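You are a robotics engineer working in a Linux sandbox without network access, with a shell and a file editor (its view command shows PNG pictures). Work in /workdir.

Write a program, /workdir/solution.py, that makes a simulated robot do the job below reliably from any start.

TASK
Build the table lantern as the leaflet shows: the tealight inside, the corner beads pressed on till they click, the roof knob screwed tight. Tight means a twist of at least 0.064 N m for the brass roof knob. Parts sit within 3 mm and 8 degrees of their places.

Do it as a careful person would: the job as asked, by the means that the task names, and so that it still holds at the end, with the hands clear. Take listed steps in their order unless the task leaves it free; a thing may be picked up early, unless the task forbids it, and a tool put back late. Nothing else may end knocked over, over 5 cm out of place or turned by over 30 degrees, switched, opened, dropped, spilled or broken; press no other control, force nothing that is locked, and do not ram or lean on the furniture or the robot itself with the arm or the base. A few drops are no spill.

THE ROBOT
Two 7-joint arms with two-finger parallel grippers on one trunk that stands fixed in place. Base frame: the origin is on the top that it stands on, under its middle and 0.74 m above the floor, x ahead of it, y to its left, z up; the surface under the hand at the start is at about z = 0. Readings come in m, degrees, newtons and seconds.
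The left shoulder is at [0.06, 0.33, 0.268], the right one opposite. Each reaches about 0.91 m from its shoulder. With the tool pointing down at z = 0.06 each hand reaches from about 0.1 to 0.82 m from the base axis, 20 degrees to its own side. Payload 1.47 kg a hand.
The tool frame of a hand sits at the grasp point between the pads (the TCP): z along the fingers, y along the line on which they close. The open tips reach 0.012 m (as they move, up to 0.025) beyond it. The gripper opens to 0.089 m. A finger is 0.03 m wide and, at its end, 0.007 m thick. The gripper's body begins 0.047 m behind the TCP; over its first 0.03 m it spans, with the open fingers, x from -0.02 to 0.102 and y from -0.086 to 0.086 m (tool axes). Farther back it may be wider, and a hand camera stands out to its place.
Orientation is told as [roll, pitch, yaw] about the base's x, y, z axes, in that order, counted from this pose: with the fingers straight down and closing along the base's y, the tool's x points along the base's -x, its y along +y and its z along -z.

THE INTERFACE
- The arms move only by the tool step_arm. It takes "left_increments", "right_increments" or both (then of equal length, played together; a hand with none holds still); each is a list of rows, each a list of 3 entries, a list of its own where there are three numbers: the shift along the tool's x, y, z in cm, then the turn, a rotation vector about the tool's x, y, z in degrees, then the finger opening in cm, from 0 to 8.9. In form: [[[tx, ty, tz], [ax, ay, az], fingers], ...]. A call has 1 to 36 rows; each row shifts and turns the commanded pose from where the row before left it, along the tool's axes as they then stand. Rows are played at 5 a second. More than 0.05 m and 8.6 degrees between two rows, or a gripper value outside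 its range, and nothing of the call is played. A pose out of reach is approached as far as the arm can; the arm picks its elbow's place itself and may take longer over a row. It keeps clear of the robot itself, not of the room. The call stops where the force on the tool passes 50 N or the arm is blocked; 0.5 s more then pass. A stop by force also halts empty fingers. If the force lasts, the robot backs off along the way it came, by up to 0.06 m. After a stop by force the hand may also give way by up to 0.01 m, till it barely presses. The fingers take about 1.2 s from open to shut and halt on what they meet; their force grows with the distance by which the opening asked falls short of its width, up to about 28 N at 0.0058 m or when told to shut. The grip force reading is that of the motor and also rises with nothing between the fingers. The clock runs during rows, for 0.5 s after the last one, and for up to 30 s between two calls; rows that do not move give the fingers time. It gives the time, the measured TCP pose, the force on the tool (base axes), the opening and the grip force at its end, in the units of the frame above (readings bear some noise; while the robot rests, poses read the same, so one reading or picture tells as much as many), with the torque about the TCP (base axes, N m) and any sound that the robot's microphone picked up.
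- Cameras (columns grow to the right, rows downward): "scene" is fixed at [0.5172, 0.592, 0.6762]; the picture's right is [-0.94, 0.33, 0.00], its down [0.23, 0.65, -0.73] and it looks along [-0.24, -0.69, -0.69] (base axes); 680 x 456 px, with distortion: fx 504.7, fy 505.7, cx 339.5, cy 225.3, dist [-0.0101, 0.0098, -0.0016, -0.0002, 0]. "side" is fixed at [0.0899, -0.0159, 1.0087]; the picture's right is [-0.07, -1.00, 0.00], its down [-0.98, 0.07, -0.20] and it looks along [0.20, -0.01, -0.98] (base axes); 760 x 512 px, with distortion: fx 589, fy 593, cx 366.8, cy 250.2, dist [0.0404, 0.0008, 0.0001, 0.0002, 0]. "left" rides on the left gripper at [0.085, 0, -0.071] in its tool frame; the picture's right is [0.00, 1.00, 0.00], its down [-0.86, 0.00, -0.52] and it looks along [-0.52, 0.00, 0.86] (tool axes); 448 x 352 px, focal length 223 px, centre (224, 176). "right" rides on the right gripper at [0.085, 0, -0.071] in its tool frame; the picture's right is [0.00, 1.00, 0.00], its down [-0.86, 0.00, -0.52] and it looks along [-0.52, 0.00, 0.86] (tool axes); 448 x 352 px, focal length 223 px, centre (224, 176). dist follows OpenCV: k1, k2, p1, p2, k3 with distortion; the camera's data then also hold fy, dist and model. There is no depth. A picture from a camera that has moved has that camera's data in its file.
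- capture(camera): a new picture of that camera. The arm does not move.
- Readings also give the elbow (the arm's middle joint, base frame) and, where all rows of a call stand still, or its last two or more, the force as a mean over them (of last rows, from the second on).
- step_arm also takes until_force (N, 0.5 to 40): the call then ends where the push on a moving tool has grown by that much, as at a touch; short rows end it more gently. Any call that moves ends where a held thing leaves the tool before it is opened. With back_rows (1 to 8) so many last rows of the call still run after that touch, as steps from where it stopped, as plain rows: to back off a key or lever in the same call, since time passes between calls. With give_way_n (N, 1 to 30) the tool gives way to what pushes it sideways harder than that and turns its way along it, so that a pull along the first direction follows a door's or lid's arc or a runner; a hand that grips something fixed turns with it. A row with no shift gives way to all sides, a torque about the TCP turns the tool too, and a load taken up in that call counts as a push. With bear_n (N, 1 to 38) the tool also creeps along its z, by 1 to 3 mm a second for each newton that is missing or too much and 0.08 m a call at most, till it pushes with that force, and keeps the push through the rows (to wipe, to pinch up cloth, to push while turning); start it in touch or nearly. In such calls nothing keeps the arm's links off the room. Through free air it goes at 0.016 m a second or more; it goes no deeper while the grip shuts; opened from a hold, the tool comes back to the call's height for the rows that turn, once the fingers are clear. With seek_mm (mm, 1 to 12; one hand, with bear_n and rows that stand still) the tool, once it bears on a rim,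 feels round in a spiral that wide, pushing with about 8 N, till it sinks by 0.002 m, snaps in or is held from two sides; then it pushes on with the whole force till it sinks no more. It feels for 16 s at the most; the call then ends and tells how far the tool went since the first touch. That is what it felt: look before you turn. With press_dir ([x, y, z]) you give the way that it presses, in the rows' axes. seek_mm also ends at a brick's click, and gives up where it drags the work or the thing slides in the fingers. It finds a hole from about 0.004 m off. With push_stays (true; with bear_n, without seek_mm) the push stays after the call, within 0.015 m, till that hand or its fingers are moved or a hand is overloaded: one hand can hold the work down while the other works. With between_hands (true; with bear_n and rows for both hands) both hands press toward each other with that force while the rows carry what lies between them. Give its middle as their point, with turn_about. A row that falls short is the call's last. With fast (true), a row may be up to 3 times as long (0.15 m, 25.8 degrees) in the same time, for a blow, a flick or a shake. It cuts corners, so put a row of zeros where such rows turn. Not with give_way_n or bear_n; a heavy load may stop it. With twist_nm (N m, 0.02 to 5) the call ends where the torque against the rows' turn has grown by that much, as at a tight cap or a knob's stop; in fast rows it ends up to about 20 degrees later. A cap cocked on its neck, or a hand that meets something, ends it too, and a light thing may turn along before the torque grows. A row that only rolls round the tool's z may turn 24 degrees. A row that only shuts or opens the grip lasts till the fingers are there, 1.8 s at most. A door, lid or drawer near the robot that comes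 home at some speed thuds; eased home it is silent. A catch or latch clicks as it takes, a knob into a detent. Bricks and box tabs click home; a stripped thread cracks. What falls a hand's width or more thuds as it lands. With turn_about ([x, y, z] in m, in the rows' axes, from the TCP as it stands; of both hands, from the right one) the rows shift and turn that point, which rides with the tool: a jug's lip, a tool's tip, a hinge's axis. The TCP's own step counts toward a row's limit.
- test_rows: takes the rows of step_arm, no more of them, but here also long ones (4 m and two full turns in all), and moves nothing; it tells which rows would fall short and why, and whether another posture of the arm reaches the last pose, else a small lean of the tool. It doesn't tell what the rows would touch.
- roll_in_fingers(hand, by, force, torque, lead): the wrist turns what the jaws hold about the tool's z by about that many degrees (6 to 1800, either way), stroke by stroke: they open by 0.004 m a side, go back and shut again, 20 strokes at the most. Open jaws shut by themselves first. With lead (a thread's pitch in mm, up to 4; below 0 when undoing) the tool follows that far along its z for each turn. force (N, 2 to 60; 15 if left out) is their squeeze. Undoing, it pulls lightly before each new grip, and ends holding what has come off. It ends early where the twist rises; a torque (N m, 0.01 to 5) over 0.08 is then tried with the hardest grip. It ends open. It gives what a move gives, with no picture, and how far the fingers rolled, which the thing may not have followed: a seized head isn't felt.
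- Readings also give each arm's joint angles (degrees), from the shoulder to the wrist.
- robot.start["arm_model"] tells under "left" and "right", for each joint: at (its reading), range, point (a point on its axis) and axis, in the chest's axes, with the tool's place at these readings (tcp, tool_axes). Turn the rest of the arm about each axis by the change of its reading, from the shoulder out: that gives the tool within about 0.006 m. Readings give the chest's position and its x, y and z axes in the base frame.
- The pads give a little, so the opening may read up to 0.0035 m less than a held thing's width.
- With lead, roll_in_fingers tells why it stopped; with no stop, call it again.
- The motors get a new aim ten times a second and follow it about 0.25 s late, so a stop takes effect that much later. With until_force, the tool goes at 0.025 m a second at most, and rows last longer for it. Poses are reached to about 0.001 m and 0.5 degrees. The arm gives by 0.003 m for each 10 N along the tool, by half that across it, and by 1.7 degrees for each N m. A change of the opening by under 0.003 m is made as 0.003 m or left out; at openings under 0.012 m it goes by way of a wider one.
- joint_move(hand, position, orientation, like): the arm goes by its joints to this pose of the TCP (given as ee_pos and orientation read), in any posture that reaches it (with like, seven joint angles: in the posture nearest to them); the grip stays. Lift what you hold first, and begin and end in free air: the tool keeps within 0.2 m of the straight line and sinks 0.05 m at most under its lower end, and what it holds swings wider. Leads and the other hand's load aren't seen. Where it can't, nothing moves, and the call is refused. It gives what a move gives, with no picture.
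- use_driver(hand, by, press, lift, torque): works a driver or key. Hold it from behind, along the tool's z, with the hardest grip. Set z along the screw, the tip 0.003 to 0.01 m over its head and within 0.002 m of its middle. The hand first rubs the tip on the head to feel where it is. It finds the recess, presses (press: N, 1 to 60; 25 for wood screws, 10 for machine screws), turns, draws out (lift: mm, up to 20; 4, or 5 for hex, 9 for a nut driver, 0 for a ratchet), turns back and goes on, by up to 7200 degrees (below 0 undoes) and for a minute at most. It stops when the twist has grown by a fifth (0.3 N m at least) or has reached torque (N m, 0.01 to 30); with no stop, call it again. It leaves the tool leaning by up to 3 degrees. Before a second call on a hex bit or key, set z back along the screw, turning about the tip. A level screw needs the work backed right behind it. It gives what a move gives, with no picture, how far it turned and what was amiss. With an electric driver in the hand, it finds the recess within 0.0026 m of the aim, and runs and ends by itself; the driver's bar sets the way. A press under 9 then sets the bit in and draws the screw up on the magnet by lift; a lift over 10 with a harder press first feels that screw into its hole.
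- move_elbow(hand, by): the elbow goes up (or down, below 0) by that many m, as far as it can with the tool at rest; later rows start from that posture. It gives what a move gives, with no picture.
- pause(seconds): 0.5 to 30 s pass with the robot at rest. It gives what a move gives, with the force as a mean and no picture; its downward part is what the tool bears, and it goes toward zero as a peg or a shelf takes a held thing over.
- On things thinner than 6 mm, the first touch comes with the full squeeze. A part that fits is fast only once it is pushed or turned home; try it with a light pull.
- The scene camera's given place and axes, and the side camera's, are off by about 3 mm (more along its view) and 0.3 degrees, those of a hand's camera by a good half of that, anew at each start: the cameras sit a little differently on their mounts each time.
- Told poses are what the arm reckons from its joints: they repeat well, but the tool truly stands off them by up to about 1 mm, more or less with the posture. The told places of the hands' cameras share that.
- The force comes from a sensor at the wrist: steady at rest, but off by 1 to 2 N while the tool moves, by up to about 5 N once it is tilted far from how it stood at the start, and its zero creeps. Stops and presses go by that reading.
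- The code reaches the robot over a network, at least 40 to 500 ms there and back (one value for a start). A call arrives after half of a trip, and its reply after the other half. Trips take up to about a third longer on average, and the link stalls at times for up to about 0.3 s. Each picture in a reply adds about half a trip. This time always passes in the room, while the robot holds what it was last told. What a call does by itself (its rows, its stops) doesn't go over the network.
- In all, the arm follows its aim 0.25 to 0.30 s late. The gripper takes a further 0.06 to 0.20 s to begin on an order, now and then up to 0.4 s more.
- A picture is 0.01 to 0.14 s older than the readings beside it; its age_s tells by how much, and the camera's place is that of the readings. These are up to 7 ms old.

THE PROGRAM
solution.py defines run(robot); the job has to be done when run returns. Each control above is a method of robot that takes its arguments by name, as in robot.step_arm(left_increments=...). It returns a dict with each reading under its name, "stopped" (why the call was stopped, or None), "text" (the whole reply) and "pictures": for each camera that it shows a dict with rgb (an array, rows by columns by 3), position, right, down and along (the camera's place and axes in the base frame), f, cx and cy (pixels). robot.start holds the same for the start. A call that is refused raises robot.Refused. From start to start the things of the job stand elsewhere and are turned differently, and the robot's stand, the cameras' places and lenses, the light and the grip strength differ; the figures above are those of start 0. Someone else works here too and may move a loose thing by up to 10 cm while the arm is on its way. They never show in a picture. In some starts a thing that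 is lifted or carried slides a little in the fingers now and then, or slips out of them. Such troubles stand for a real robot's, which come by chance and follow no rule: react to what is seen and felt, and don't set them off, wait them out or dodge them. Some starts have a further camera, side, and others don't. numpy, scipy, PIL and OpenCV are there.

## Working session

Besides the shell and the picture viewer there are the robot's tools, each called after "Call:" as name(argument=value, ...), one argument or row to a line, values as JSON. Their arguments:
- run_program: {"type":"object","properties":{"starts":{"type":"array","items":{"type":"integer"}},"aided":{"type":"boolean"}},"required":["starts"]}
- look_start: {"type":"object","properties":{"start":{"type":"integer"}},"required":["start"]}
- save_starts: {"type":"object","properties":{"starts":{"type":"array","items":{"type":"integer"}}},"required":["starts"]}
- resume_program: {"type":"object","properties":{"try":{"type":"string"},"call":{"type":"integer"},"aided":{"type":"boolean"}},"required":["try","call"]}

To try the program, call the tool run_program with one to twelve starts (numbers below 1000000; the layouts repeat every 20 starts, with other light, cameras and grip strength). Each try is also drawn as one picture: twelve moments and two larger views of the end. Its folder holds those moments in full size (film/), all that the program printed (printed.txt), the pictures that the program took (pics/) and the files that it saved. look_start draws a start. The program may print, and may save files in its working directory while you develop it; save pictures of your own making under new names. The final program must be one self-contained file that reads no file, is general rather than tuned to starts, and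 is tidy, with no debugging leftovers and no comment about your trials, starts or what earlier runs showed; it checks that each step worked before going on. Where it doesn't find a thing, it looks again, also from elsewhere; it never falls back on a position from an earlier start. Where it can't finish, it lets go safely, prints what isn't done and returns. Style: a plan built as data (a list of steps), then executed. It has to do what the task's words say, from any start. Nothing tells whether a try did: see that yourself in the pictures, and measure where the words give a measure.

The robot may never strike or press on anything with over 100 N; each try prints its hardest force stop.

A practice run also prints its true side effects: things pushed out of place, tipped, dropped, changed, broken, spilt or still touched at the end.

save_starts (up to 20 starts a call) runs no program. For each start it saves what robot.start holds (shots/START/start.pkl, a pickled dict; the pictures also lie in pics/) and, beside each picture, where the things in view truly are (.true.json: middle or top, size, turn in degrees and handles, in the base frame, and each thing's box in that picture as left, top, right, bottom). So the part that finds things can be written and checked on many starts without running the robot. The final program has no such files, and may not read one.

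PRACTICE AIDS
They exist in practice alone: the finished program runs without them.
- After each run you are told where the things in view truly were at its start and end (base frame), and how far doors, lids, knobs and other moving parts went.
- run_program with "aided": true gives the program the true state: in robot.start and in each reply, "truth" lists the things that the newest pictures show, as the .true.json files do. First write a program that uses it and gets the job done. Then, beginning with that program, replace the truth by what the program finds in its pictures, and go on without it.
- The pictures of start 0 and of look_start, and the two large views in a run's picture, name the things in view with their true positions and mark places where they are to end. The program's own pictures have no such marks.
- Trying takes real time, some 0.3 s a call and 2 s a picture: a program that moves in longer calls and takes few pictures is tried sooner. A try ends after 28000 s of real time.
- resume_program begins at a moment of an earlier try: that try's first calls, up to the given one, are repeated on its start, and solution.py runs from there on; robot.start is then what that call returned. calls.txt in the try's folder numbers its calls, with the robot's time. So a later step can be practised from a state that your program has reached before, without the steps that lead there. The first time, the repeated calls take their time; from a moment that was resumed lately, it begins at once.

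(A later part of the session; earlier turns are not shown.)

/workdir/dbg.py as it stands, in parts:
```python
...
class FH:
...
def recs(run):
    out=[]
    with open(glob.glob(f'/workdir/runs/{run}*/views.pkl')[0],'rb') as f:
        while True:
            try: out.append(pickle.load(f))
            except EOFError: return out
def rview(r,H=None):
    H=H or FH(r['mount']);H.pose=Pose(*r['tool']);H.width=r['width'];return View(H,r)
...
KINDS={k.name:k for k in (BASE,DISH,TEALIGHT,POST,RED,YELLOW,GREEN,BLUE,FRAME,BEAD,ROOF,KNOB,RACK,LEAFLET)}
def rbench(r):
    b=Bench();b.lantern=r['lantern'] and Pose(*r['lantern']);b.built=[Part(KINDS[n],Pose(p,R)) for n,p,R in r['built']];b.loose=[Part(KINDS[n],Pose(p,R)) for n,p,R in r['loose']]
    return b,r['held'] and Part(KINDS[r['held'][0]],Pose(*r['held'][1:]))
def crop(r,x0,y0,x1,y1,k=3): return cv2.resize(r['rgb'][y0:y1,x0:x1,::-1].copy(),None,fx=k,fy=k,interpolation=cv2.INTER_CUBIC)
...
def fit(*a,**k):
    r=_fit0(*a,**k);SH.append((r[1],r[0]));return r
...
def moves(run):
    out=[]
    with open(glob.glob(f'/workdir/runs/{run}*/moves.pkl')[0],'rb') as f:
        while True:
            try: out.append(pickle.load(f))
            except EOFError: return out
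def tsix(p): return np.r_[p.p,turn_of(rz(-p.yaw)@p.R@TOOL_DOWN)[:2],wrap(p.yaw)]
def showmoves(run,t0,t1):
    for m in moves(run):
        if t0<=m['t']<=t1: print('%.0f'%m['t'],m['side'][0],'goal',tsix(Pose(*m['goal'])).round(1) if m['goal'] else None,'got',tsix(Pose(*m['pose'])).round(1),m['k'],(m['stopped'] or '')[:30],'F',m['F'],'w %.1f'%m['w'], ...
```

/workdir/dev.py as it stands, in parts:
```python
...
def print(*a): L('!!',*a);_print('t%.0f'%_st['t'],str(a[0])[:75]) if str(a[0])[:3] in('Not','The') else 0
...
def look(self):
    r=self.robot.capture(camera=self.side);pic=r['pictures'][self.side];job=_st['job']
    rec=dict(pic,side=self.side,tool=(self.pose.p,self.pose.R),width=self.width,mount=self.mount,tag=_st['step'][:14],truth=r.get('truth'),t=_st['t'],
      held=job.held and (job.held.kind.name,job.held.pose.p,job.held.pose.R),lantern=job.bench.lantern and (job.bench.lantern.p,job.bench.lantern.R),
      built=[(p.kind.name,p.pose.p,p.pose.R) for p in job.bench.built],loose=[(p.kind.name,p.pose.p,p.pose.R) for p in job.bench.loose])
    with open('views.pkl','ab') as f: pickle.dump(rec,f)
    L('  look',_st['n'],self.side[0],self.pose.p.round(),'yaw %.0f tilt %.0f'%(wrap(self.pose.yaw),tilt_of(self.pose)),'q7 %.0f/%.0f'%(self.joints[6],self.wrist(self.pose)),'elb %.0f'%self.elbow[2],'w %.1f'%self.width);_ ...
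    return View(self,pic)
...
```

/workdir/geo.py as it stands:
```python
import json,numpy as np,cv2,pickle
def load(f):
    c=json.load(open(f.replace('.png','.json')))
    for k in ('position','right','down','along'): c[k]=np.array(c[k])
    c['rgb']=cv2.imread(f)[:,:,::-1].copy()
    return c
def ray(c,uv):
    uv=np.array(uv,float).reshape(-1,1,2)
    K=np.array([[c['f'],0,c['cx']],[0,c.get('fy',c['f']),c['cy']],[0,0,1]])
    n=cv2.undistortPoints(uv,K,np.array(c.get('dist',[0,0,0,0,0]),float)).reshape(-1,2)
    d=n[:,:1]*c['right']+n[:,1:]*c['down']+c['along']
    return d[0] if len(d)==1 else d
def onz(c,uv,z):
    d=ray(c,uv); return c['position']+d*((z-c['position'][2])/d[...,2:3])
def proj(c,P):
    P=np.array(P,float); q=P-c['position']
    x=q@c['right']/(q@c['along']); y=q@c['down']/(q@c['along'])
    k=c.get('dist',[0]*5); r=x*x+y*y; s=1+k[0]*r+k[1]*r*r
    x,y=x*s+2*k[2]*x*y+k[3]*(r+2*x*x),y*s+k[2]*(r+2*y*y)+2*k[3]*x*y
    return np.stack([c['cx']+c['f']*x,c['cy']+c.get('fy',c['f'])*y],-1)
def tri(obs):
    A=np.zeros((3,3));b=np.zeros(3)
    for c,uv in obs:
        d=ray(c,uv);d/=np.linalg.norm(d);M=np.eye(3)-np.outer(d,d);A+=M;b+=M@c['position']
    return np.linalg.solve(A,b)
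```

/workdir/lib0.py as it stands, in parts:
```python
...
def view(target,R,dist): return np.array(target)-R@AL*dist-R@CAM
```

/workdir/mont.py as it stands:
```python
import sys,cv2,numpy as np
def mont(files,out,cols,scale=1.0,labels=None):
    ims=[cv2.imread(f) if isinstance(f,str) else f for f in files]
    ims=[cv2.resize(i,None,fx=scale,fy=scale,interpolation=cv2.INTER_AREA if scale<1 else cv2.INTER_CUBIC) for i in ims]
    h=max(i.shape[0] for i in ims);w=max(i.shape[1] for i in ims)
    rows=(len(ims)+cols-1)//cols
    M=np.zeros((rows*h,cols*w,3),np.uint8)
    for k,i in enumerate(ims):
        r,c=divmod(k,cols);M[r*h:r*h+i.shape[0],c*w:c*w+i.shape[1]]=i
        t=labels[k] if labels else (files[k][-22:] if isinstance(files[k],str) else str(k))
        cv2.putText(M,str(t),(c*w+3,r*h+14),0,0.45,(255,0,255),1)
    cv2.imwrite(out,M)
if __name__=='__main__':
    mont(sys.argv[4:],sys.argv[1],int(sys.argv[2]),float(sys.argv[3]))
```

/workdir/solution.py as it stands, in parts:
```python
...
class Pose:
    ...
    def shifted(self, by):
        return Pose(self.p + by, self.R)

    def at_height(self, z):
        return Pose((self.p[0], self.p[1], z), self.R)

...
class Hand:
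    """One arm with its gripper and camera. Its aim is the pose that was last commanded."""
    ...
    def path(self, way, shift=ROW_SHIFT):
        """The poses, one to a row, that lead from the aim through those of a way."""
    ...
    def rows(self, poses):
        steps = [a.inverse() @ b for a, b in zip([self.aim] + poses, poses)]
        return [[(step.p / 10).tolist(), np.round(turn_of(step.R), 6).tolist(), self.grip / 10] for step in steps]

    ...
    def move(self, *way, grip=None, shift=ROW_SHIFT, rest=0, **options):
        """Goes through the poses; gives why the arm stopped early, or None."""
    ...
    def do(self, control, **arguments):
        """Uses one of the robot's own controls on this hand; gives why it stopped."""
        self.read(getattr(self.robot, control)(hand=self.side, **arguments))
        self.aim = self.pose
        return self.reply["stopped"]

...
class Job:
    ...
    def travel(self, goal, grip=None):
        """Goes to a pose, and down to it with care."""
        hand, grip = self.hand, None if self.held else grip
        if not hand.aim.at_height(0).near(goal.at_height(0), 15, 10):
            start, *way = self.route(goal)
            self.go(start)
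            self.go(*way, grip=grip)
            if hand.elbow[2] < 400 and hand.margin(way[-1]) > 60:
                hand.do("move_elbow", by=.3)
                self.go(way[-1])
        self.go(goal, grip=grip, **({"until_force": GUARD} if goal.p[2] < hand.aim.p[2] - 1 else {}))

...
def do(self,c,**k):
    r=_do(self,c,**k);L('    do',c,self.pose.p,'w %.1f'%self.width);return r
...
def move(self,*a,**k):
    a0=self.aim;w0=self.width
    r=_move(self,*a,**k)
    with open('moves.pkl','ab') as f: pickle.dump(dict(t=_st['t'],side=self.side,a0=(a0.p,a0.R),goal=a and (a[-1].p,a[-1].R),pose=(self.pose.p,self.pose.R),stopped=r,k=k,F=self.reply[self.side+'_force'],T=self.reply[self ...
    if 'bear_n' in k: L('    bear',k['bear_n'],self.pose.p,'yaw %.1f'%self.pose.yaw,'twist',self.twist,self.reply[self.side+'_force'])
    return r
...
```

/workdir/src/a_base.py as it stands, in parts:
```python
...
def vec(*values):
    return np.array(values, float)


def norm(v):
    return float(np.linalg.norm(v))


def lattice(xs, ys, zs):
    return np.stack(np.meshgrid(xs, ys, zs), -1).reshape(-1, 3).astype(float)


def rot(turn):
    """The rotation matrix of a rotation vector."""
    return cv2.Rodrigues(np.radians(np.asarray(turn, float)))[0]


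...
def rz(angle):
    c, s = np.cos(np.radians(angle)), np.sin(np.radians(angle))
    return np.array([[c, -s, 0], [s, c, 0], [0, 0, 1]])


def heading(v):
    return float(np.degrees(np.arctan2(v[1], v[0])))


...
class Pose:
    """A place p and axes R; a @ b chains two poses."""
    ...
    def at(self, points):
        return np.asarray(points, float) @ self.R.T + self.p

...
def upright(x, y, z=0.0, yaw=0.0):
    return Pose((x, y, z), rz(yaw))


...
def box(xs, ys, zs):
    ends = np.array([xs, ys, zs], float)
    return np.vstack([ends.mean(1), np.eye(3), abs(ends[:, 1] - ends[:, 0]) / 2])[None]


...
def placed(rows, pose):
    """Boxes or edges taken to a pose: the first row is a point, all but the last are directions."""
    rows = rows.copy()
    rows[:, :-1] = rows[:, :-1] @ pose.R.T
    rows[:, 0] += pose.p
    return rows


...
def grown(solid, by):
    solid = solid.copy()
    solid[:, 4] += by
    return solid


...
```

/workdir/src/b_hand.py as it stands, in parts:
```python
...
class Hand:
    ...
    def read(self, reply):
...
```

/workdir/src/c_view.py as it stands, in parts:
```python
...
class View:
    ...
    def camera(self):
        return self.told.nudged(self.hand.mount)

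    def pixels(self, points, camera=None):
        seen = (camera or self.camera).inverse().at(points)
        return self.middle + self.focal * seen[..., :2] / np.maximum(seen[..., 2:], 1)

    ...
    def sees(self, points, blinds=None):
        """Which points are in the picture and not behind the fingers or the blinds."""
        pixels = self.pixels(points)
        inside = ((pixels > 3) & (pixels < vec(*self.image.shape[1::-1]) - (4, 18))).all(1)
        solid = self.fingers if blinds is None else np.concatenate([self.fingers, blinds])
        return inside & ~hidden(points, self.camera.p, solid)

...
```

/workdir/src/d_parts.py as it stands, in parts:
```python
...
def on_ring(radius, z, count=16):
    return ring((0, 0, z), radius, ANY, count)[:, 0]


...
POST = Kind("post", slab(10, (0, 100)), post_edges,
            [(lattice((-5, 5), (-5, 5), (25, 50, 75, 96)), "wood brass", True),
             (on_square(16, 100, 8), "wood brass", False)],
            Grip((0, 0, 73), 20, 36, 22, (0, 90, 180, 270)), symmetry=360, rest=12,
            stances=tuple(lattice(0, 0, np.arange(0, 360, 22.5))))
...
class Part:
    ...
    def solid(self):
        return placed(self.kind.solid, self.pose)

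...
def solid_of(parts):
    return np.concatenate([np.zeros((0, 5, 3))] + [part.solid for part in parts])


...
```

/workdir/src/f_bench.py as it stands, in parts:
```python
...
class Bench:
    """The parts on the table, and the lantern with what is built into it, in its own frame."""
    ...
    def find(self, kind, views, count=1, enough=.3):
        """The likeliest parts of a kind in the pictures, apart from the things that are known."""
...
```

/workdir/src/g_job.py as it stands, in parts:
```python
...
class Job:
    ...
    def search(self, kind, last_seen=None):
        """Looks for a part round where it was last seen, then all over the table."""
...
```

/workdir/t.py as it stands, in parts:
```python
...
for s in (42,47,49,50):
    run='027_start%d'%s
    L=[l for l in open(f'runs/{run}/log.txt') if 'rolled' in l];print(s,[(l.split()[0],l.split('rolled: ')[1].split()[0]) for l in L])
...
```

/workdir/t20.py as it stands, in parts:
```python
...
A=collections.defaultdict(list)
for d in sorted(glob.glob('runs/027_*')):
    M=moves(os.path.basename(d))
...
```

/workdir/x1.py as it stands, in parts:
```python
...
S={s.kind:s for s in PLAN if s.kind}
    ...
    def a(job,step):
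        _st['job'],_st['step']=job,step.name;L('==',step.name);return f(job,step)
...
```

```bash
cd /workdir && cat > t24.py <<'E'
from dbg import *
def sm(run,t0,t1):
    for m in moves(run):
        if t0<=m['t']<=t1: print('%.0f'%m['t'],m['side'][0],'goal',tsix(Pose(*m['goal'])).round(0) if m['goal'] else None,'got',tsix(Pose(*m['pose'])).round(0),m['k'],(m['stopped'] or '')[:16],'F',m['F'],'w %.1f'%m['w'])
sm('028_start0',96,114.5);sm('028_start12',672,682)
D=pickle.load(open('drops.pkl','rb'));ims=[];lab=[]
for run,how,name,idx,out,xy,l in D:
    if how=='DROP' and (name=='knob' or (out and out[-1].get('tilt',0)>7 and name!='bead')):
        R=recs(run);i=idx[0];v=rview(R[i]);c=1000*vec(*out[-1]['centre']) if out else vec(*xy,8)
        p=v.pixels(c).round().astype(int);x0,y0=np.clip(p-(100,90),0,(448-200,352-180))
        ims.append(crop(R[i],x0,y0,x0+200,y0+180,1.4));lab.append(f"{run[9:]} {name}")
mont(ims,'v/a.png',5,1,lab)
E
OMP_NUM_THREADS=1 python t24.py
```

```text
97 r goal [186.  42.  31.   0. -30. -30.] got [186.  42.  31.  -0. -30. -30.] {'until_force': 4.0}  F [-0.5, 0.3, 0.5] w 32.4
99 r goal None got [186.  42.  31.  -0. -30. -30.] {'grip': 0}  F [-0.5, 0.1, 0.6] w 16.8
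100 r goal [186.  42.  56.   0. -30. -30.] got [186.  42.  56.  -0. -30. -30.] {'until_force': 20}  F [-0.5, 0.0, 0.3] w 16.8
103 r goal [186.  42. 260.   0. -30. -30.] got [186.  42. 260.  -0. -30. -30.] {}  F [-0.6, 0.0, 0.5] w 16.8
105 r goal [179.  80. 260.   0.  30.   0.] got [179.  81. 260.   0.  30.   0.] {'grip': None}  F [-0.7, -0.7, -0.1] w 16.8
113 r goal [179.  80.  49.   0.  30.   0.] got [180.  81.  88.  -0.  30.  -0.] {'grip': None, 'until_force': 6.0} stopped in row 5 F [-0.6, -0.6, -0.1] w 16.8
114 r goal [179.  80.  49.   0.  30.   0.] got [180.  80.  87.   0.  30.  -0.] {'grip': None, 'until_force': 6.0} stopped in row 1 F [0.0, -1.8, 1.2] w 16.8
673 r goal [270. 206. 140.   0.   0. -90.] got [271. 206. 140.   0.  -0. -90.] {'grip': 44, 'until_force': 6.0}  F [0.3, 0.3, -0.2] w 43.5
676 r goal [271. 211. 140.   0.   0. -90.] got [271. 210. 141.   0.  -0. -90.] {'grip': None}  F [0.4, 0.1, 0.0] w 43.5
680 r goal [271. 211.  40.   0.   0. -90.] got [270. 211.  75.   0.   0. -90.] {'until_force': 4.0} stopped in row 3 F [0.2, 0.2, 0.8] w 43.5
681 r goal [271. 211.  40.   0.   0. -90.] got [270. 211.  75.   0.   0. -90.] {'until_force': 4.0} stopped in row 1 F [0.3, 0.2, 0.6] w 43.5
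```

View /workdir/v/a.png

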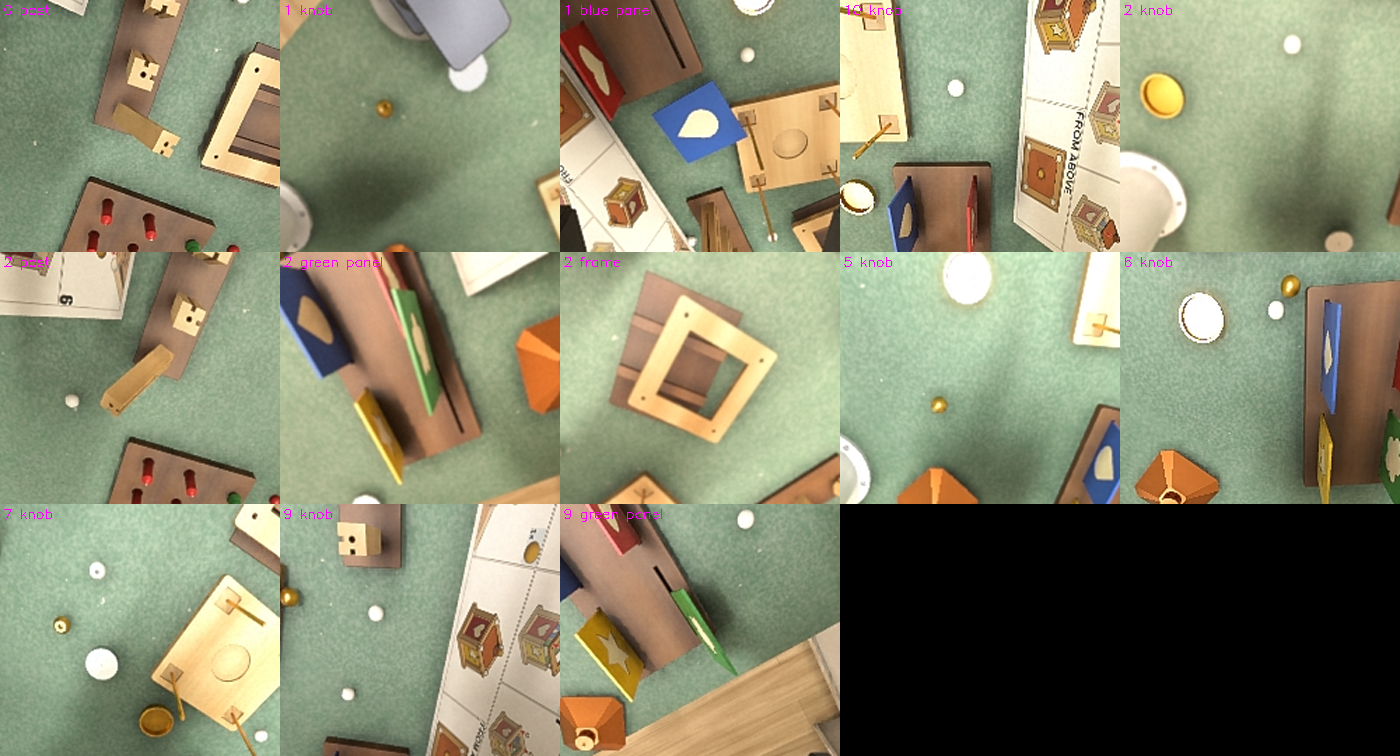

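```bash
cd /workdir && cat > t25.py <<'E'
from dbg import *
AIMS = np.array([rz(a) @ rot((0, t, 0)) for t in range(0, 121, 8) for a in range(0, 360, 8)])
def hole_signs(view, middle, flat):
    spots = middle + np.vstack([on_ring(.8, flat, 4), on_ring(4, flat, 8)]) @ AIMS.swapaxes(1, 2)
    light = cv2.remap(view.image.sum(2), view.pixels(spots).astype(np.float32), None, cv2.INTER_LINEAR) + 30
    toward = view.camera.p - middle
    facing = AIMS[:, :, 2] @ toward / norm(toward)
    return 1 - light[:, :4].mean(1) / np.sort(light[:, 4:])[:, 1], np.clip(3 * facing - .9, 0, 1)
def test(R,idx,name,xy,lab):
    k=KINDS[name];flat=7 if name=='bead' else 8;H=FH(R[idx[0]]['mount']);V=[rview(R[i],H) for i in idx]
    b=Bench();f=[p for p in b.find(k,V,4)]
    if not f: print(lab,'none');return
    p=min(f,key=lambda p:norm(p.pose.p[:2]-xy));S=[];W=[];each=[]
    for v in V:
        q,s=fit(k.edges,p.pose,[v],(3,3,.2,0,0,0),(5,3,2,1.5));c,w=hole_signs(v,q.at((0,0,flat)),flat);S.append(c*w);W.append(w);each.append((c*w).max())
    tot=np.sum(S,0)/np.maximum(np.sum(W,0),1);j=tot.argmax();h=AIMS[j][:,2]
    print(lab,name,'score %.2f'%tot[j],'tilt %.0f az %.0f'%(np.degrees(np.arccos(-h[2])),heading(h)),np.array(each),'dist %.0f'%norm(V[0].camera.p-p.pose.p))
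D=pickle.load(open('drops.pkl','rb'))
for run,how,name,idx,out,xy,l in D:
    if how=='TIP': test(recs(run),idx[3:],name,xy,run[9:])
R=recs('027_start43');idx=[i for i,r in enumerate(R) if r['t']>901 and r['tool'][0][2]<140 and not r['held']][:2];test(R,idx,'knob',R[idx[0]]['tool'][0][:2],'43')
for s in (41,42,45,46,47,49,50):
    R=recs('027_start%d'%s);idx=[i for i,r in enumerate(R) if r['tag'].startswith('knob') and r['tool'][0][2]<140 and not r['held']][:2];test(R,idx,'knob',R[idx[0]]['tool'][0][:2],s)
E
OMP_NUM_THREADS=1 python t25.py
```

```text
0 knob score 0.00 tilt 100 az -104 [-0.   -0.    0.09] dist 165
1 bead score 0.00 tilt 100 az -104 [-0. -0. -0.] dist 167
10 bead score 0.00 tilt 100 az -104 [-0. -0.  0.] dist 163
12 knob score 0.00 tilt 100 az 96 [0.07 0.08 0.05] dist 163
2 bead score 0.50 tilt 148 az 152 [0.69 0.55 0.22] dist 169
5 bead score 0.61 tilt 164 az -112 [0.83 0.49 0.7 ] dist 175
7 bead score 0.70 tilt 172 az -80 [0.73 0.74 0.75] dist 173
9 bead score 0.30 tilt 108 az 176 [ 0.3 -0.  -0. ] dist 167
43 knob score 0.65 tilt 156 az 80 [0.71 0.68] dist 214
41 knob score 0.04 tilt 116 az 168 [0.01 0.09] dist 215
42 knob score 0.02 tilt 148 az 144 [0.02 0.01] dist 214
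45 knob score 0.00 tilt 124 az 160 [-0.    0.06] dist 216
46 knob score 0.00 tilt 124 az 160 [-0. -0.] dist 215
47 knob score 0.02 tilt 148 az 24 [0.02 0.09] dist 195
49 knob score 0.06 tilt 116 az -128 [-0.    0.09] dist 215
50 knob score 0.00 tilt 124 az -112 [0.05 0.02] dist 213
```

```bash
cd /workdir && python - <<'E'
from dbg import *
showmoves('028_start5',215,230)
E
grep -n "" runs/028_start5/calls.txt | awk 'NR>125 && NR<175' | cut -c1-70 | tail -32 | head -24
cat > x2.py <<'E'

def run(robot):
    h=Hand(robot,'right');print(h.pose.p.round(),np.round(h.joints),h.elbow.round())
    def t(name,*way):
        x=robot.test_rows(right_increments=h.rows(h.path(way)))['text'];print(name,x[:260].replace('\n',' '))
    p=h.pose
    t('up',p.at_height(260))
    t('x+40',p.shifted((40,0,0)),p.shifted((40,0,0)).at_height(260))
    t('y-40',p.shifted((0,-40,0)),p.shifted((0,-40,0)).at_height(260))
    for by in (-.05,.3):
        h.do('move_elbow',by=by);print(by,h.reply['text'][-150:].replace('\n',' '),h.elbow.round());t('up',p.at_height(260))
    h.move(p.at_height(260));print(h.pose.p.round(),h.reply['text'][-200:])
E
cat src/[a-g]_*.py x2.py > solution.py
```

```text
216 r goal [ 226.8 -146.9  308.     0.    -0.   167.7] got [ 226.7 -147.2  308.1    0.    -0.1  167.8] {}  F [0.5, 0.0, 0.2] w 88.7 q [ 34 -47   9 141   6  86  52] [ -93. -424.  505.]
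218 r goal [ 174.4  185.2  260.     0.     0.  -180. ] got [ 174.   186.   259.9    0.1   -0.2 -180. ] {'grip': 32}  F [0.9, 0.2, 0.2] w 32.0 q [44 13 37 99 -8 71 83] [ 113. -234.  545.]
225 r goal [ 174.4  185.2  126.5    0.     0.  -180. ] got [ 174.4  184.6  126.4    0.2   -0.2 -179.8] {'grip': 32, 'until_force': 6.0}  F [0.5, 0.3, 0.2] w 32.0 q [ 46  21  34 112 -14  52  87] [ 139. -205.  526.]
226 r goal [ 174.   186.5  126.5    0.     0.  -180. ] got [ 173.7  186.4  126.6    0.2   -0.2 -179.8] {'grip': None}  F [0.9, 0.4, 0.6] w 32.0 q [ 47  21  34 111 -14  52  87] [ 139. -204.  526.]
143:143 258.1 s test_rows
144:144 259.0 s step_arm
145:145 259.9 s step_arm
146:146 260.8 s step_arm
147:147 261.7 s step_arm
148:148 262.8 s step_arm
149:149 263.7 s step_arm
150:150 264.6 s step_arm
151:151 265.5 s step_arm
152:152 265.7 s test_rows
153:153 266.1 s test_rows
154:154 267.1 s step_arm
155:155 268.0 s step_arm
156:156 268.9 s step_arm
157:157 269.8 s step_arm
158:158 270.1 s test_rows
159:159 270.4 s test_rows
160:160 270.7 s test_rows
161:161 271.0 s test_rows
162:162 271.4 s test_rows
163:163 272.4 s step_arm
164:164 273.3 s step_arm
165:165 274.2 s step_arm
166:166 275.1 s step_arm
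```

Call:
resume_program(
  try="028_start5",
  call=144,
)

```text
start 5: the program ran to its end; ended at 265 s after 8 calls; force stops 0; side effects: none; picture: runs/029_start5/film.png
truly, at the start (base frame, m): lantern base middle [0.359, 0.003, 0.066], turned -77.0 degrees; brass tealight dish middle [0.184, -0.058, 0.007], turned 141.0 degrees; tealight middle [0.481, 0.035, 0.009], turned -103.0 degrees; grooved post middle [0.463, 0.299, 0.062], turned 94.0 degrees; grooved post middle [0.467, 0.245, 0.062], turned -176.0 degrees; grooved post middle [0.471, 0.191, 0.062], turned 94.0 degrees; grooved post middle [0.474, 0.137, 0.062], turned -176.0 degrees; red window panel middle [0.474, -0.182, 0.052], turned -86.0 degrees; yellow window panel middle [0.403, -0.303, 0.052], turned -86.0 degrees; green window panel middle [0.483, -0.297, 0.052], turned -86.0 degrees; blue window panel middle [0.394, -0.188, 0.052], turned -86.0 degrees; square frame middle [0.33, 0.223, 0.019], turned -77.0 degrees; copper roof middle [0.221, -0.333, 0.029], turned -120.0 degrees; white corner bead middle [0.308, 0.34, 0.008], turned 159.0 degrees; white corner bead middle [0.496, -0.032, 0.008], turned -86.0 degrees; white corner bead middle [0.173, 0.186, 0.008], turned -51.0 degrees
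truly, at the end (base frame, m): lantern base middle [0.359, 0.003, 0.066], turned -77.0 degrees; brass tealight dish middle [0.184, -0.058, 0.007], turned 141.0 degrees; tealight middle [0.481, 0.035, 0.009], turned -103.0 degrees; grooved post middle [0.463, 0.299, 0.062], turned 94.0 degrees; grooved post middle [0.467, 0.245, 0.062], turned -176.0 degrees; grooved post middle [0.471, 0.191, 0.062], turned 94.0 degrees; grooved post middle [0.474, 0.137, 0.062], turned -176.0 degrees; red window panel middle [0.474, -0.182, 0.052], turned -86.0 degrees; yellow window panel middle [0.403, -0.303, 0.052], turned -86.0 degrees; green window panel middle [0.483, -0.297, 0.052], turned -86.0 degrees; blue window panel middle [0.394, -0.188, 0.052], turned -86.0 degrees; square frame middle [0.33, 0.223, 0.019], turned -77.0 degrees; copper roof middle [0.221, -0.333, 0.029], turned -120.0 degrees; white corner bead middle [0.308, 0.34, 0.008], turned 159.0 degrees; white corner bead middle [0.496, -0.032, 0.008], turned -86.0 degrees; white corner bead middle [0.116, 0.057, 0.008], turned -20.0 degrees
[174. 186. 160.] [ 47.  18.  34. 109. -12.  56.  86.] [ 128. -214.  534.]
up right hand would fall short: row 1, 2, 3 (row 1: the arm would meet the other arm; short by 0.033 m and 0.0 degrees; another posture of the arm reaches the last pose)
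x+40 every row is in reach
y-40 every row is in reach
-0.05  66.3, 50.4] right_elbow: [-0.051, -0.1651, 0.49] chest position: [0.0, 0.0001, 0.268] chest axes: [[1.0, 0.0, 0.0], [0.0, 1.0, 0.0], [0.0, 0.0, 1.0]] [ -51. -165.  490.]
up right hand would fall short: row 1, 2, 3 (row 1: the arm would meet the other arm; short by 0.032 m and 0.0 degrees; another posture of the arm reaches the last pose)
0.3 of reach, approached as far as the arm can: row 1 chest position: [0.0, 0.0001, 0.268] chest axes: [[1.0, 0.0, 0.0], [0.0, 1.0, 0.0], [0.0, 0.0, 1.0]] [  50. -197.  534.]
up right hand would fall short: row 1, 2, 3 (row 1: the arm would meet the other arm; short by 0.033 m and 0.0 degrees; another posture of the arm reaches the last pose)
[173. 186. 160.] rm; short by 0.033 m and 0.0 degrees)
right joints allow a turn about the tool's z of: [0.0, -10.0]
chest position: [0.0, 0.0001, 0.268]
chest axes: [[1.0, 0.0, 0.0], [0.0, 1.0, 0.0], [0.0, 0.0, 1.0]]
```

```bash
cd /workdir && cat > t26.py <<'E'
from dbg import *
import os
for d in sorted(glob.glob('runs/02[78]_*'))[:14]:
    M=moves(os.path.basename(d));print(d[5:],[(m['side'][0],m['elb'].round().astype(int).tolist()) for m in M if abs(m['pose'][0][1])>630 and m['pose'][0][2]>370][:4])
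for s in (41,42,45,46,47,49,50):
    L=open(f'runs/027_start{s}/log.txt').read().split('== knob')[1].split('\n')
    print(s,' '.join(('|R:'+(re.search(r'rolled[^|]*?(\d+)',l) or re.search(r'(\d+) deg',l)).group(1)+('S' if 'stopped' in l else '') if 'text' in l and 'deg' in l and 'roll' in l else '%.0f/%.0f'%(1000*float(l.split('twist')[1].split()[0]),float(l.split('yaw')[1].split()[0])) if ' bear ' in l else '') for l in L if (re:=__import__('re'))).split().__repr__().replace("', '"," "))
E
OMP_NUM_THREADS=1 python t26.py; grep -A8 -m1 "do roll" runs/027_start41/log.txt | cut -c1-330; grep -h "text.*roll" runs/027_start41/log.txt | tail -2| cut -c1-400
```

```text
027_start40 [('r', [-148, -370, 478]), ('r', [-147, -371, 478]), ('l', [-129, 342, 498]), ('l', [-129, 341, 497])]
027_start41 [('r', [-133, -347, 494]), ('r', [-133, -347, 494]), ('l', [-130, 343, 497]), ('l', [-129, 343, 497])]
027_start42 [('r', [-150, -375, 475]), ('r', [-149, -375, 475]), ('l', [-103, 313, 517]), ('l', [-104, 312, 516])]
027_start43 [('r', [-106, -313, 515]), ('r', [-106, -313, 515]), ('l', [-113, 324, 510]), ('l', [-115, 322, 509])]
027_start44 [('r', [51, -311, 565]), ('r', [51, -311, 565]), ('r', [-56, -273, 536]), ('r', [-56, -273, 536])]
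027_start45 [('r', [-150, -378, 474]), ('r', [-150, -378, 474]), ('l', [-68, 282, 532]), ('l', [-68, 282, 532])]
027_start46 [('r', [-148, -373, 476]), ('r', [-148, -374, 477]), ('l', [-105, 317, 515]), ('l', [-106, 316, 515])]
027_start47 [('r', [-139, -355, 488]), ('r', [-139, -355, 488]), ('l', [-81, 290, 527]), ('l', [-80, 291, 528])]
027_start48 [('r', [-108, -316, 513]), ('r', [-108, -315, 514]), ('l', [-103, 312, 517]), ('l', [-104, 311, 516])]
027_start49 [('r', [-113, -320, 510]), ('r', [-113, -320, 510]), ('l', [-70, 283, 531]), ('l', [-70, 283, 532])]
027_start50 [('r', [-148, -373, 477]), ('r', [-147, -373, 477]), ('l', [-89, 300, 524]), ('l', [-88, 300, 524])]
027_start51 [('r', [-148, -373, 476]), ('r', [-147, -373, 477]), ('l', [-56, 274, 536]), ('l', [-56, 274, 536])]
028_start0 [('r', [-147, -371, 478]), ('r', [-147, -370, 478]), ('l', [-127, 341, 499]), ('l', [-128, 340, 498])]
028_start1 [('r', [-130, -342, 497]), ('r', [-129, -342, 497]), ('l', [-129, 340, 498]), ('l', [-129, 339, 498])]
41 ['110/-125 140/-127']
42 []
45 ['60/-139 110/-141 110/-144']
46 ['90/-122 110/-125 120/-127 170/-130']
47 ['60/-214 70/-217 10/-220 20/-222 40/-224 80/-227 90/-230 80/-232 150/-234 150/-237']
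49 ['30/-194 40/-197 60/-199 110/-202 70/-204 90/-207 80/-209']
50 ['30/-155 80/-157 80/-160']
 1081     do roll_in_fingers [333.3  35.4 197.2] w 29.7
 1133    text fingers rolled: 720.0 | strokes: 6
 1133     do roll_in_fingers [332.4  34.5 197.2] w 29.7
 1190    text fingers rolled: 692.0 | strokes: 7 | stopped: the twist at the wrist rose to the torque asked for
 1190     do roll_in_fingers [333.7  35.4 195.4] w 30.4
 1200     bear 8 [334.5  36.3 195.2] yaw -124.9 twist 0.11 [-0.9, -2.0, 8.5]
 1201     bear 8 [334.4  36.5 195.1] yaw -127.3 twist 0.14 [-1.1, -2.3, 8.7]
 1204 == hands clear
 1212 !! The lantern is built.
 1133    text fingers rolled: 720.0 | strokes: 6
 1190    text fingers rolled: 692.0 | strokes: 7 | stopped: the twist at the wrist rose to the torque asked for
```

```bash
cd /workdir && cat > t27.py <<'E'
from dbg import *
for s in (41,42,45,46,47,49,50):
    M=moves('027_start%d'%s);i=[k for k,m in enumerate(M) if m['k'].get('rest')==4][0]
    print(s,' '.join(('b' if 'bear_n' in m['k'] else 'r' if 'rest' in m['k'] else 'g%.0f'%m['w']+':')+'%.0f'%(100*m['T'][2]) for m in M[i-1:]))
    print('    lantern yaw/xy', [ (round(x['yaw'],1) if 'yaw' in x else None) for r in recs('027_start%d'%s)[-1:] for x in r['truth'] if 'base' in x['name']])
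M=moves('027_start41');T=np.array([m['T'] for m in M if not m['held'] and not m['stopped']]);print(T.std(0),np.diff(T,axis=0).std(0)/2**.5)
E
OMP_NUM_THREADS=1 python t27.py; grep -h "" runs/027_start47/printed.txt | head; ls runs/027_start47
```

```text
41 g36:2 r1 r2 r2 g20:2 b11 b14 g36:1 g36:0 g36:0 g36:1 g36:1
    lantern yaw/xy [-101.0]
42 g36:-1 r-1 r-1 r-1 g20:-1 b5 b9 b7 b8 b10 b8 b5 b9 b6 b7 b6 b5 b3 g36:-2 g36:-2 r-2 r-2 r-2 g20:-2 b9 b14 g36:-2 g36:-2 g36:-2 g36:-2 g36:-2
    lantern yaw/xy [-5.0]
45 g36:0 r0 r0 r0 g20:0 b6 b11 b11 g36:0 g36:0 g36:0 g36:0 g36:1
    lantern yaw/xy [-75.0]
46 g36:2 r3 r2 r2 g20:3 b9 b11 b12 b17 g36:2 g36:1 g36:2 g36:2 g36:2
    lantern yaw/xy [-90.0]
47 g36:0 r0 r0 r-1 g20:-1 b6 b7 b1 b2 b4 b8 b9 b8 b15 b15 g36:-1 g36:-1 g36:-2 g36:-2 g36:-2
    lantern yaw/xy [-93.0]
49 g36:-1 r-1 r-2 r-2 g20:-2 b3 b4 b6 b11 b7 b9 b8 g36:-2 g36:-2 g36:-1 g36:-2 g36:-1
    lantern yaw/xy [80.0]
50 g36:-3 r-2 r-3 r-2 g19:-3 b3 b8 b8 g36:-2 g36:-2 g36:-3 g36:-3 g36:-3
    lantern yaw/xy [-91.0]
[0.03 0.05 0.01] [0.02 0.02 0.01]
t1100 The lantern is built.
calls.txt
film
film.png
log.txt
moves.pkl
pics
printed.txt
solution.py
views.pkl
```

```bash
cd /workdir && cat > t28.py <<'E'
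from dbg import *
import os,collections
G=collections.defaultdict(list)
def check(bench,view,part,built):
    """share at the seat for each stance"""
    others=[p for p in built if p is not part]
    blinds=grown(placed(solid_of(others),bench.lantern),-.6)
    k=part.kind;where=bench.lantern@part.pose
    def edges(eye):
        e=k.edges(eye);return e*vec(1,1,k.vivid)[:,None]
    turns=(0,90,180,270) if k is POST else (0,)
    return [fit(edges,where@upright(0,0,0,t),[view],(1,1,.5,.3,.3,1.5),(3,2,1.5),blinds) for t in turns],where
for d in sorted(glob.glob('runs/027_*')):
    R=recs(os.path.basename(d));prev=None
    for i,r in enumerate(R):
        if i and R[i-1]['held'] and not r['held'] and len(r['built'])>len(R[i-1]['built']):
            b,_=rbench(r);v=rview(r);part=b.built[-1];res,where=check(b,v,part,b.built)
            n=part.kind.name.split()[-1];ab=np.nan
            if prev is not None and n not in('post',):
                b0,_=rbench(R[prev]);ab=check(b0,rview(R[prev]),part,b0.built+[part])[0][0][1]
            G[n].append((res[0][1],ab,norm((res[0][0].p-where.p)),res[0][1]-max([x[1] for x in res[1:]] or [0])));prev=i
for n,a in G.items():
    a=np.array(a);print(n,len(a),'share',np.percentile(a[:,0],[0,10,50]),'absent',np.nanpercentile(a[:,1],[50,90,100]) if n!='post' else np.sort(a[:,3])[:8],'off',np.percentile(a[:,2],[50,90,100]))
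E
OMP_NUM_THREADS=1 python t28.py
```

```text
dish 12 share [0.39 0.8  1.  ] absent [nan nan nan] off [0.63 1.44 1.52]
tealight 12 share [0.91 0.96 1.  ] absent [0.63 0.69 0.74] off [0.63 0.91 0.92]
post 48 share [0.65 0.79 0.9 ] absent [-0.03 -0.01 -0.01 -0.01  0.    0.    0.    0.01] off [0.85 1.38 1.7 ]
panel 46 share [0.75 0.91 1.  ] absent [0.61 0.73 0.74] off [0.99 1.73 2.03]
frame 11 share [0.9  0.97 0.99] absent [0.37 0.4  0.41] off [0.8  1.01 1.07]
bead 42 share [0.   0.93 1.  ] absent [0.   0.25 0.36] off [0.74 1.44 1.95]
roof 8 share [0.84 0.87 0.94] absent [0.12 0.22 0.33] off [1.09 1.32 1.36]
numpy/lib/_nanfunctions_impl.py:1406: RuntimeWarning: All-NaN slice encountered
  return _nanquantile_unchecked(
```

```bash
cd /workdir && cat > t29.py <<'E'
from dbg import *
import os,collections
def notches(view,pose):
    spots=np.array([[pose.at(rz(t)@p) for p in ((-8,0,100),(-7,0,100),(-7.5,5.5,100),(-7.5,-5.5,100))] for t in (0,90,180,270)])
    c=cv2.remap(view.image,view.pixels(spots).astype(np.float32),None,cv2.INTER_LINEAR)
    top=np.median(c[:,2:].reshape(-1,3),0)
    d=np.linalg.norm(c[:,:2].mean(1)-top,axis=1)/norm(top)
    return d+np.roll(d,-1),d
G=collections.defaultdict(list);ims=[];lab=[]
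for d in sorted(glob.glob('runs/02[78]_*')):
    R=recs(os.path.basename(d))
    for i,r in enumerate(R):
        if 'post' not in r['tag'] or r['held'] or 'drop' in r['tag']: continue
        v=rview(r);b,_=rbench(r)
        T=[x for x in r['truth'] if 'post' in x['name'] and not x.get('tilt',0)>2]
        if not T: continue
        x=min(T,key=lambda x:norm(1000*vec(*x['centre'])[:2]-v.tool.p[:2]));c=1000*vec(*x['centre'])
        if norm(c[:2]-v.tool.p[:2])>75 or v.tool.p[2]>230: continue
        up=v.tool.p[2]-c[2]-50;tag='hover' if up>70 else 'after' if up>15 else 'close'
        pose,sh=fit(POST.edges,upright(c[0],c[1],c[2]-50,x['yaw']),[v],(3,3,.2,.3,.3,4),(5,3,2,1.5))
        s,dd=notches(v,pose);G[tag].append(np.r_[s.argmax(),np.sort(s)[-1]-np.sort(s)[-2],sh])
        if G[tag][-1][1]<.07 and tag!='close' and len(ims)<24:
            p=v.pixels(pose.at((0,0,100))).round().astype(int);ims.append(crop(r,*np.maximum(p-24,0),*(np.maximum(p-24,0)+48),4));lab.append(f'{d[14:]} {tag} {dd.round(2)}'.replace('0.','.'))
for k,a in G.items(): a=np.array(a);print(k,len(a),collections.Counter(a[:,0]),np.percentile(a[:,1],[0,5,25,50]),a[:,2].min())
if ims: mont(ims,'v/a.png',6,1,lab)
E
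OMP_NUM_THREADS=1 python t29.py
```

```text
hover 128 Counter({np.float64(2.0): 124, np.float64(3.0): 4}) [0.   0.07 0.19 0.37] 0.6822429906542056
close 64 Counter({np.float64(2.0): 64}) [0.04 0.11 0.28 0.49] 0.5420560747663551
after 52 Counter({np.float64(2.0): 45, np.float64(1.0): 5, np.float64(3.0): 2}) [0.06 0.08 0.14 0.22] 0.33636363636363636
```

```bash
cd /workdir && sed -i "s/if G\[tag\]\[-1\]\[1\]<.07 and/if (G[tag][-1][1]<.05 or s.argmax()!=2) and/" t29.py && OMP_NUM_THREADS=1 python t29.py >/dev/null
```

```text
(no output)
```

View /workdir/v/a.png

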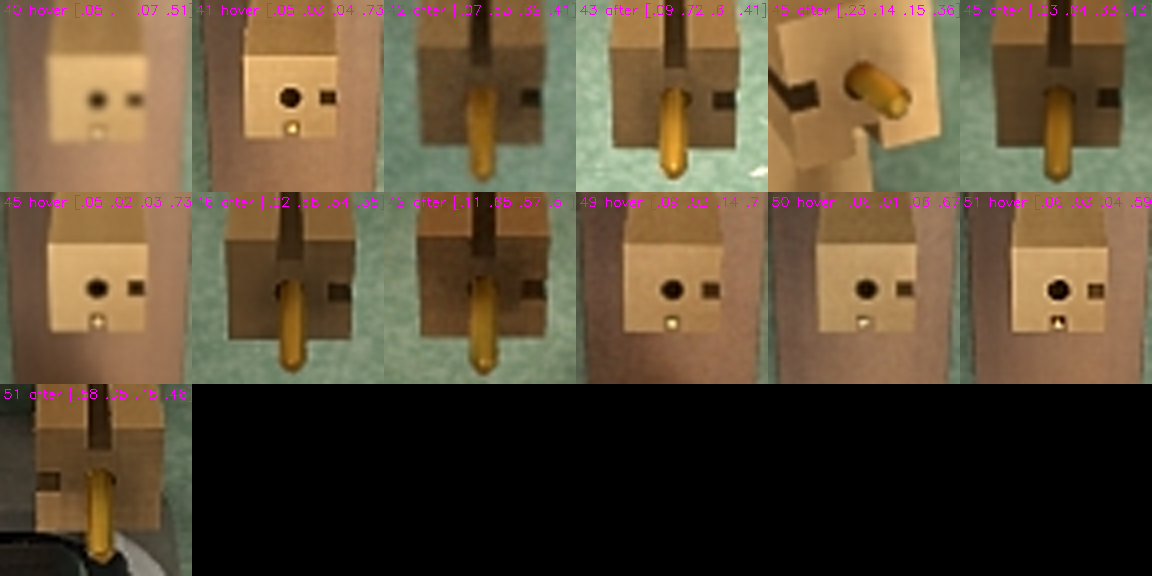

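```bash
cd /workdir && python - <<'E'
s=open('t29.py').read()
a=s.index('def notches');b=s.index('G=collections')
s=s[:a]+'''def notches(view,pose,blinds):
    side = np.vstack([lattice((-8.6, -7), (-.9, .9), 100), lattice(-7.5, (-5.5, 5.5), 100)])
    spots = pose.at([side @ rz(turn).T for turn in range(0, 360, 90)])
    colours = cv2.remap(view.image, view.pixels(spots).astype(np.float32), None, cv2.INTER_LINEAR)
    plain = colours[:, 4:].mean(1, keepdims=True)
    unlike = np.linalg.norm(colours[:, :4] - plain, axis=2) / np.linalg.norm(plain, axis=2)
    d = np.where(view.sees(spots[:, :4].mean(1), blinds), np.sort(unlike)[:, 2:].mean(1), NEU)
    return d+np.roll(d,-1),d
NEU=.14;DD=collections.defaultdict(list)
'''+s[b:]
s=s.replace("s,dd=notches(v,pose);","s,dd=notches(v,pose,box((-2.5,2.5),(-2.5,2.5),(100,118))@np.eye(3) if 0 else placed(box((-2.5,2.5),(-2.5,2.5),(100,118 if c[2]>63 and tag=='after' else 100.1)),pose));DD[tag].append(dd);")
s=s.replace("[v],(3,3,.2,.3,.3,4),(5,3,2,1.5))","[v],(3,3,.2,.3,.3,4),(5,3,2,1.5),grown(b.solid()[1:],-.6) if tag=='after' else None)")
s+='''
for k,a in DD.items():
    a=np.array(a);n=a[:,2:][a[:,2:]!=NEU];p=a[:,:2][a[:,:2]!=NEU];print(k,'notch',np.sort(n)[:10],'plain',np.sort(p)[-10:])
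'''
s=s.replace("n=a[:,2:]","n=a[:,[2,3]]")
open('t29.py','w').write(s)
E
OMP_NUM_THREADS=1 python t29.py
```

```text
hover 128 Counter({np.float64(2.0): 128}) [0.08 0.16 0.21 0.43] 0.6822429906542056
close 64 Counter({np.float64(2.0): 64}) [0.17 0.22 0.37 0.54] 0.5420560747663551
after 52 Counter({np.float64(2.0): 52}) [0.02 0.04 0.07 0.1 ] 0.4411764705882353
hover notch [0.09 0.14 0.15 0.17 0.17 0.17 0.18 0.18 0.19 0.19] plain [0.05 0.05 0.05 0.05 0.05 0.05 0.05 0.05 0.06 0.06]
close notch [0.19 0.22 0.27 0.29 0.29 0.31 0.31 0.32 0.32 0.36] plain [0.12 0.12 0.13 0.13 0.14 0.14 0.15 0.16 0.16 0.17]
after notch [0.36 0.42 0.42 0.42 0.44 0.45 0.46 0.46 0.47 0.47] plain [0.11 0.12 0.12 0.13 0.15 0.15 0.22 0.23 0.23 0.29]
```

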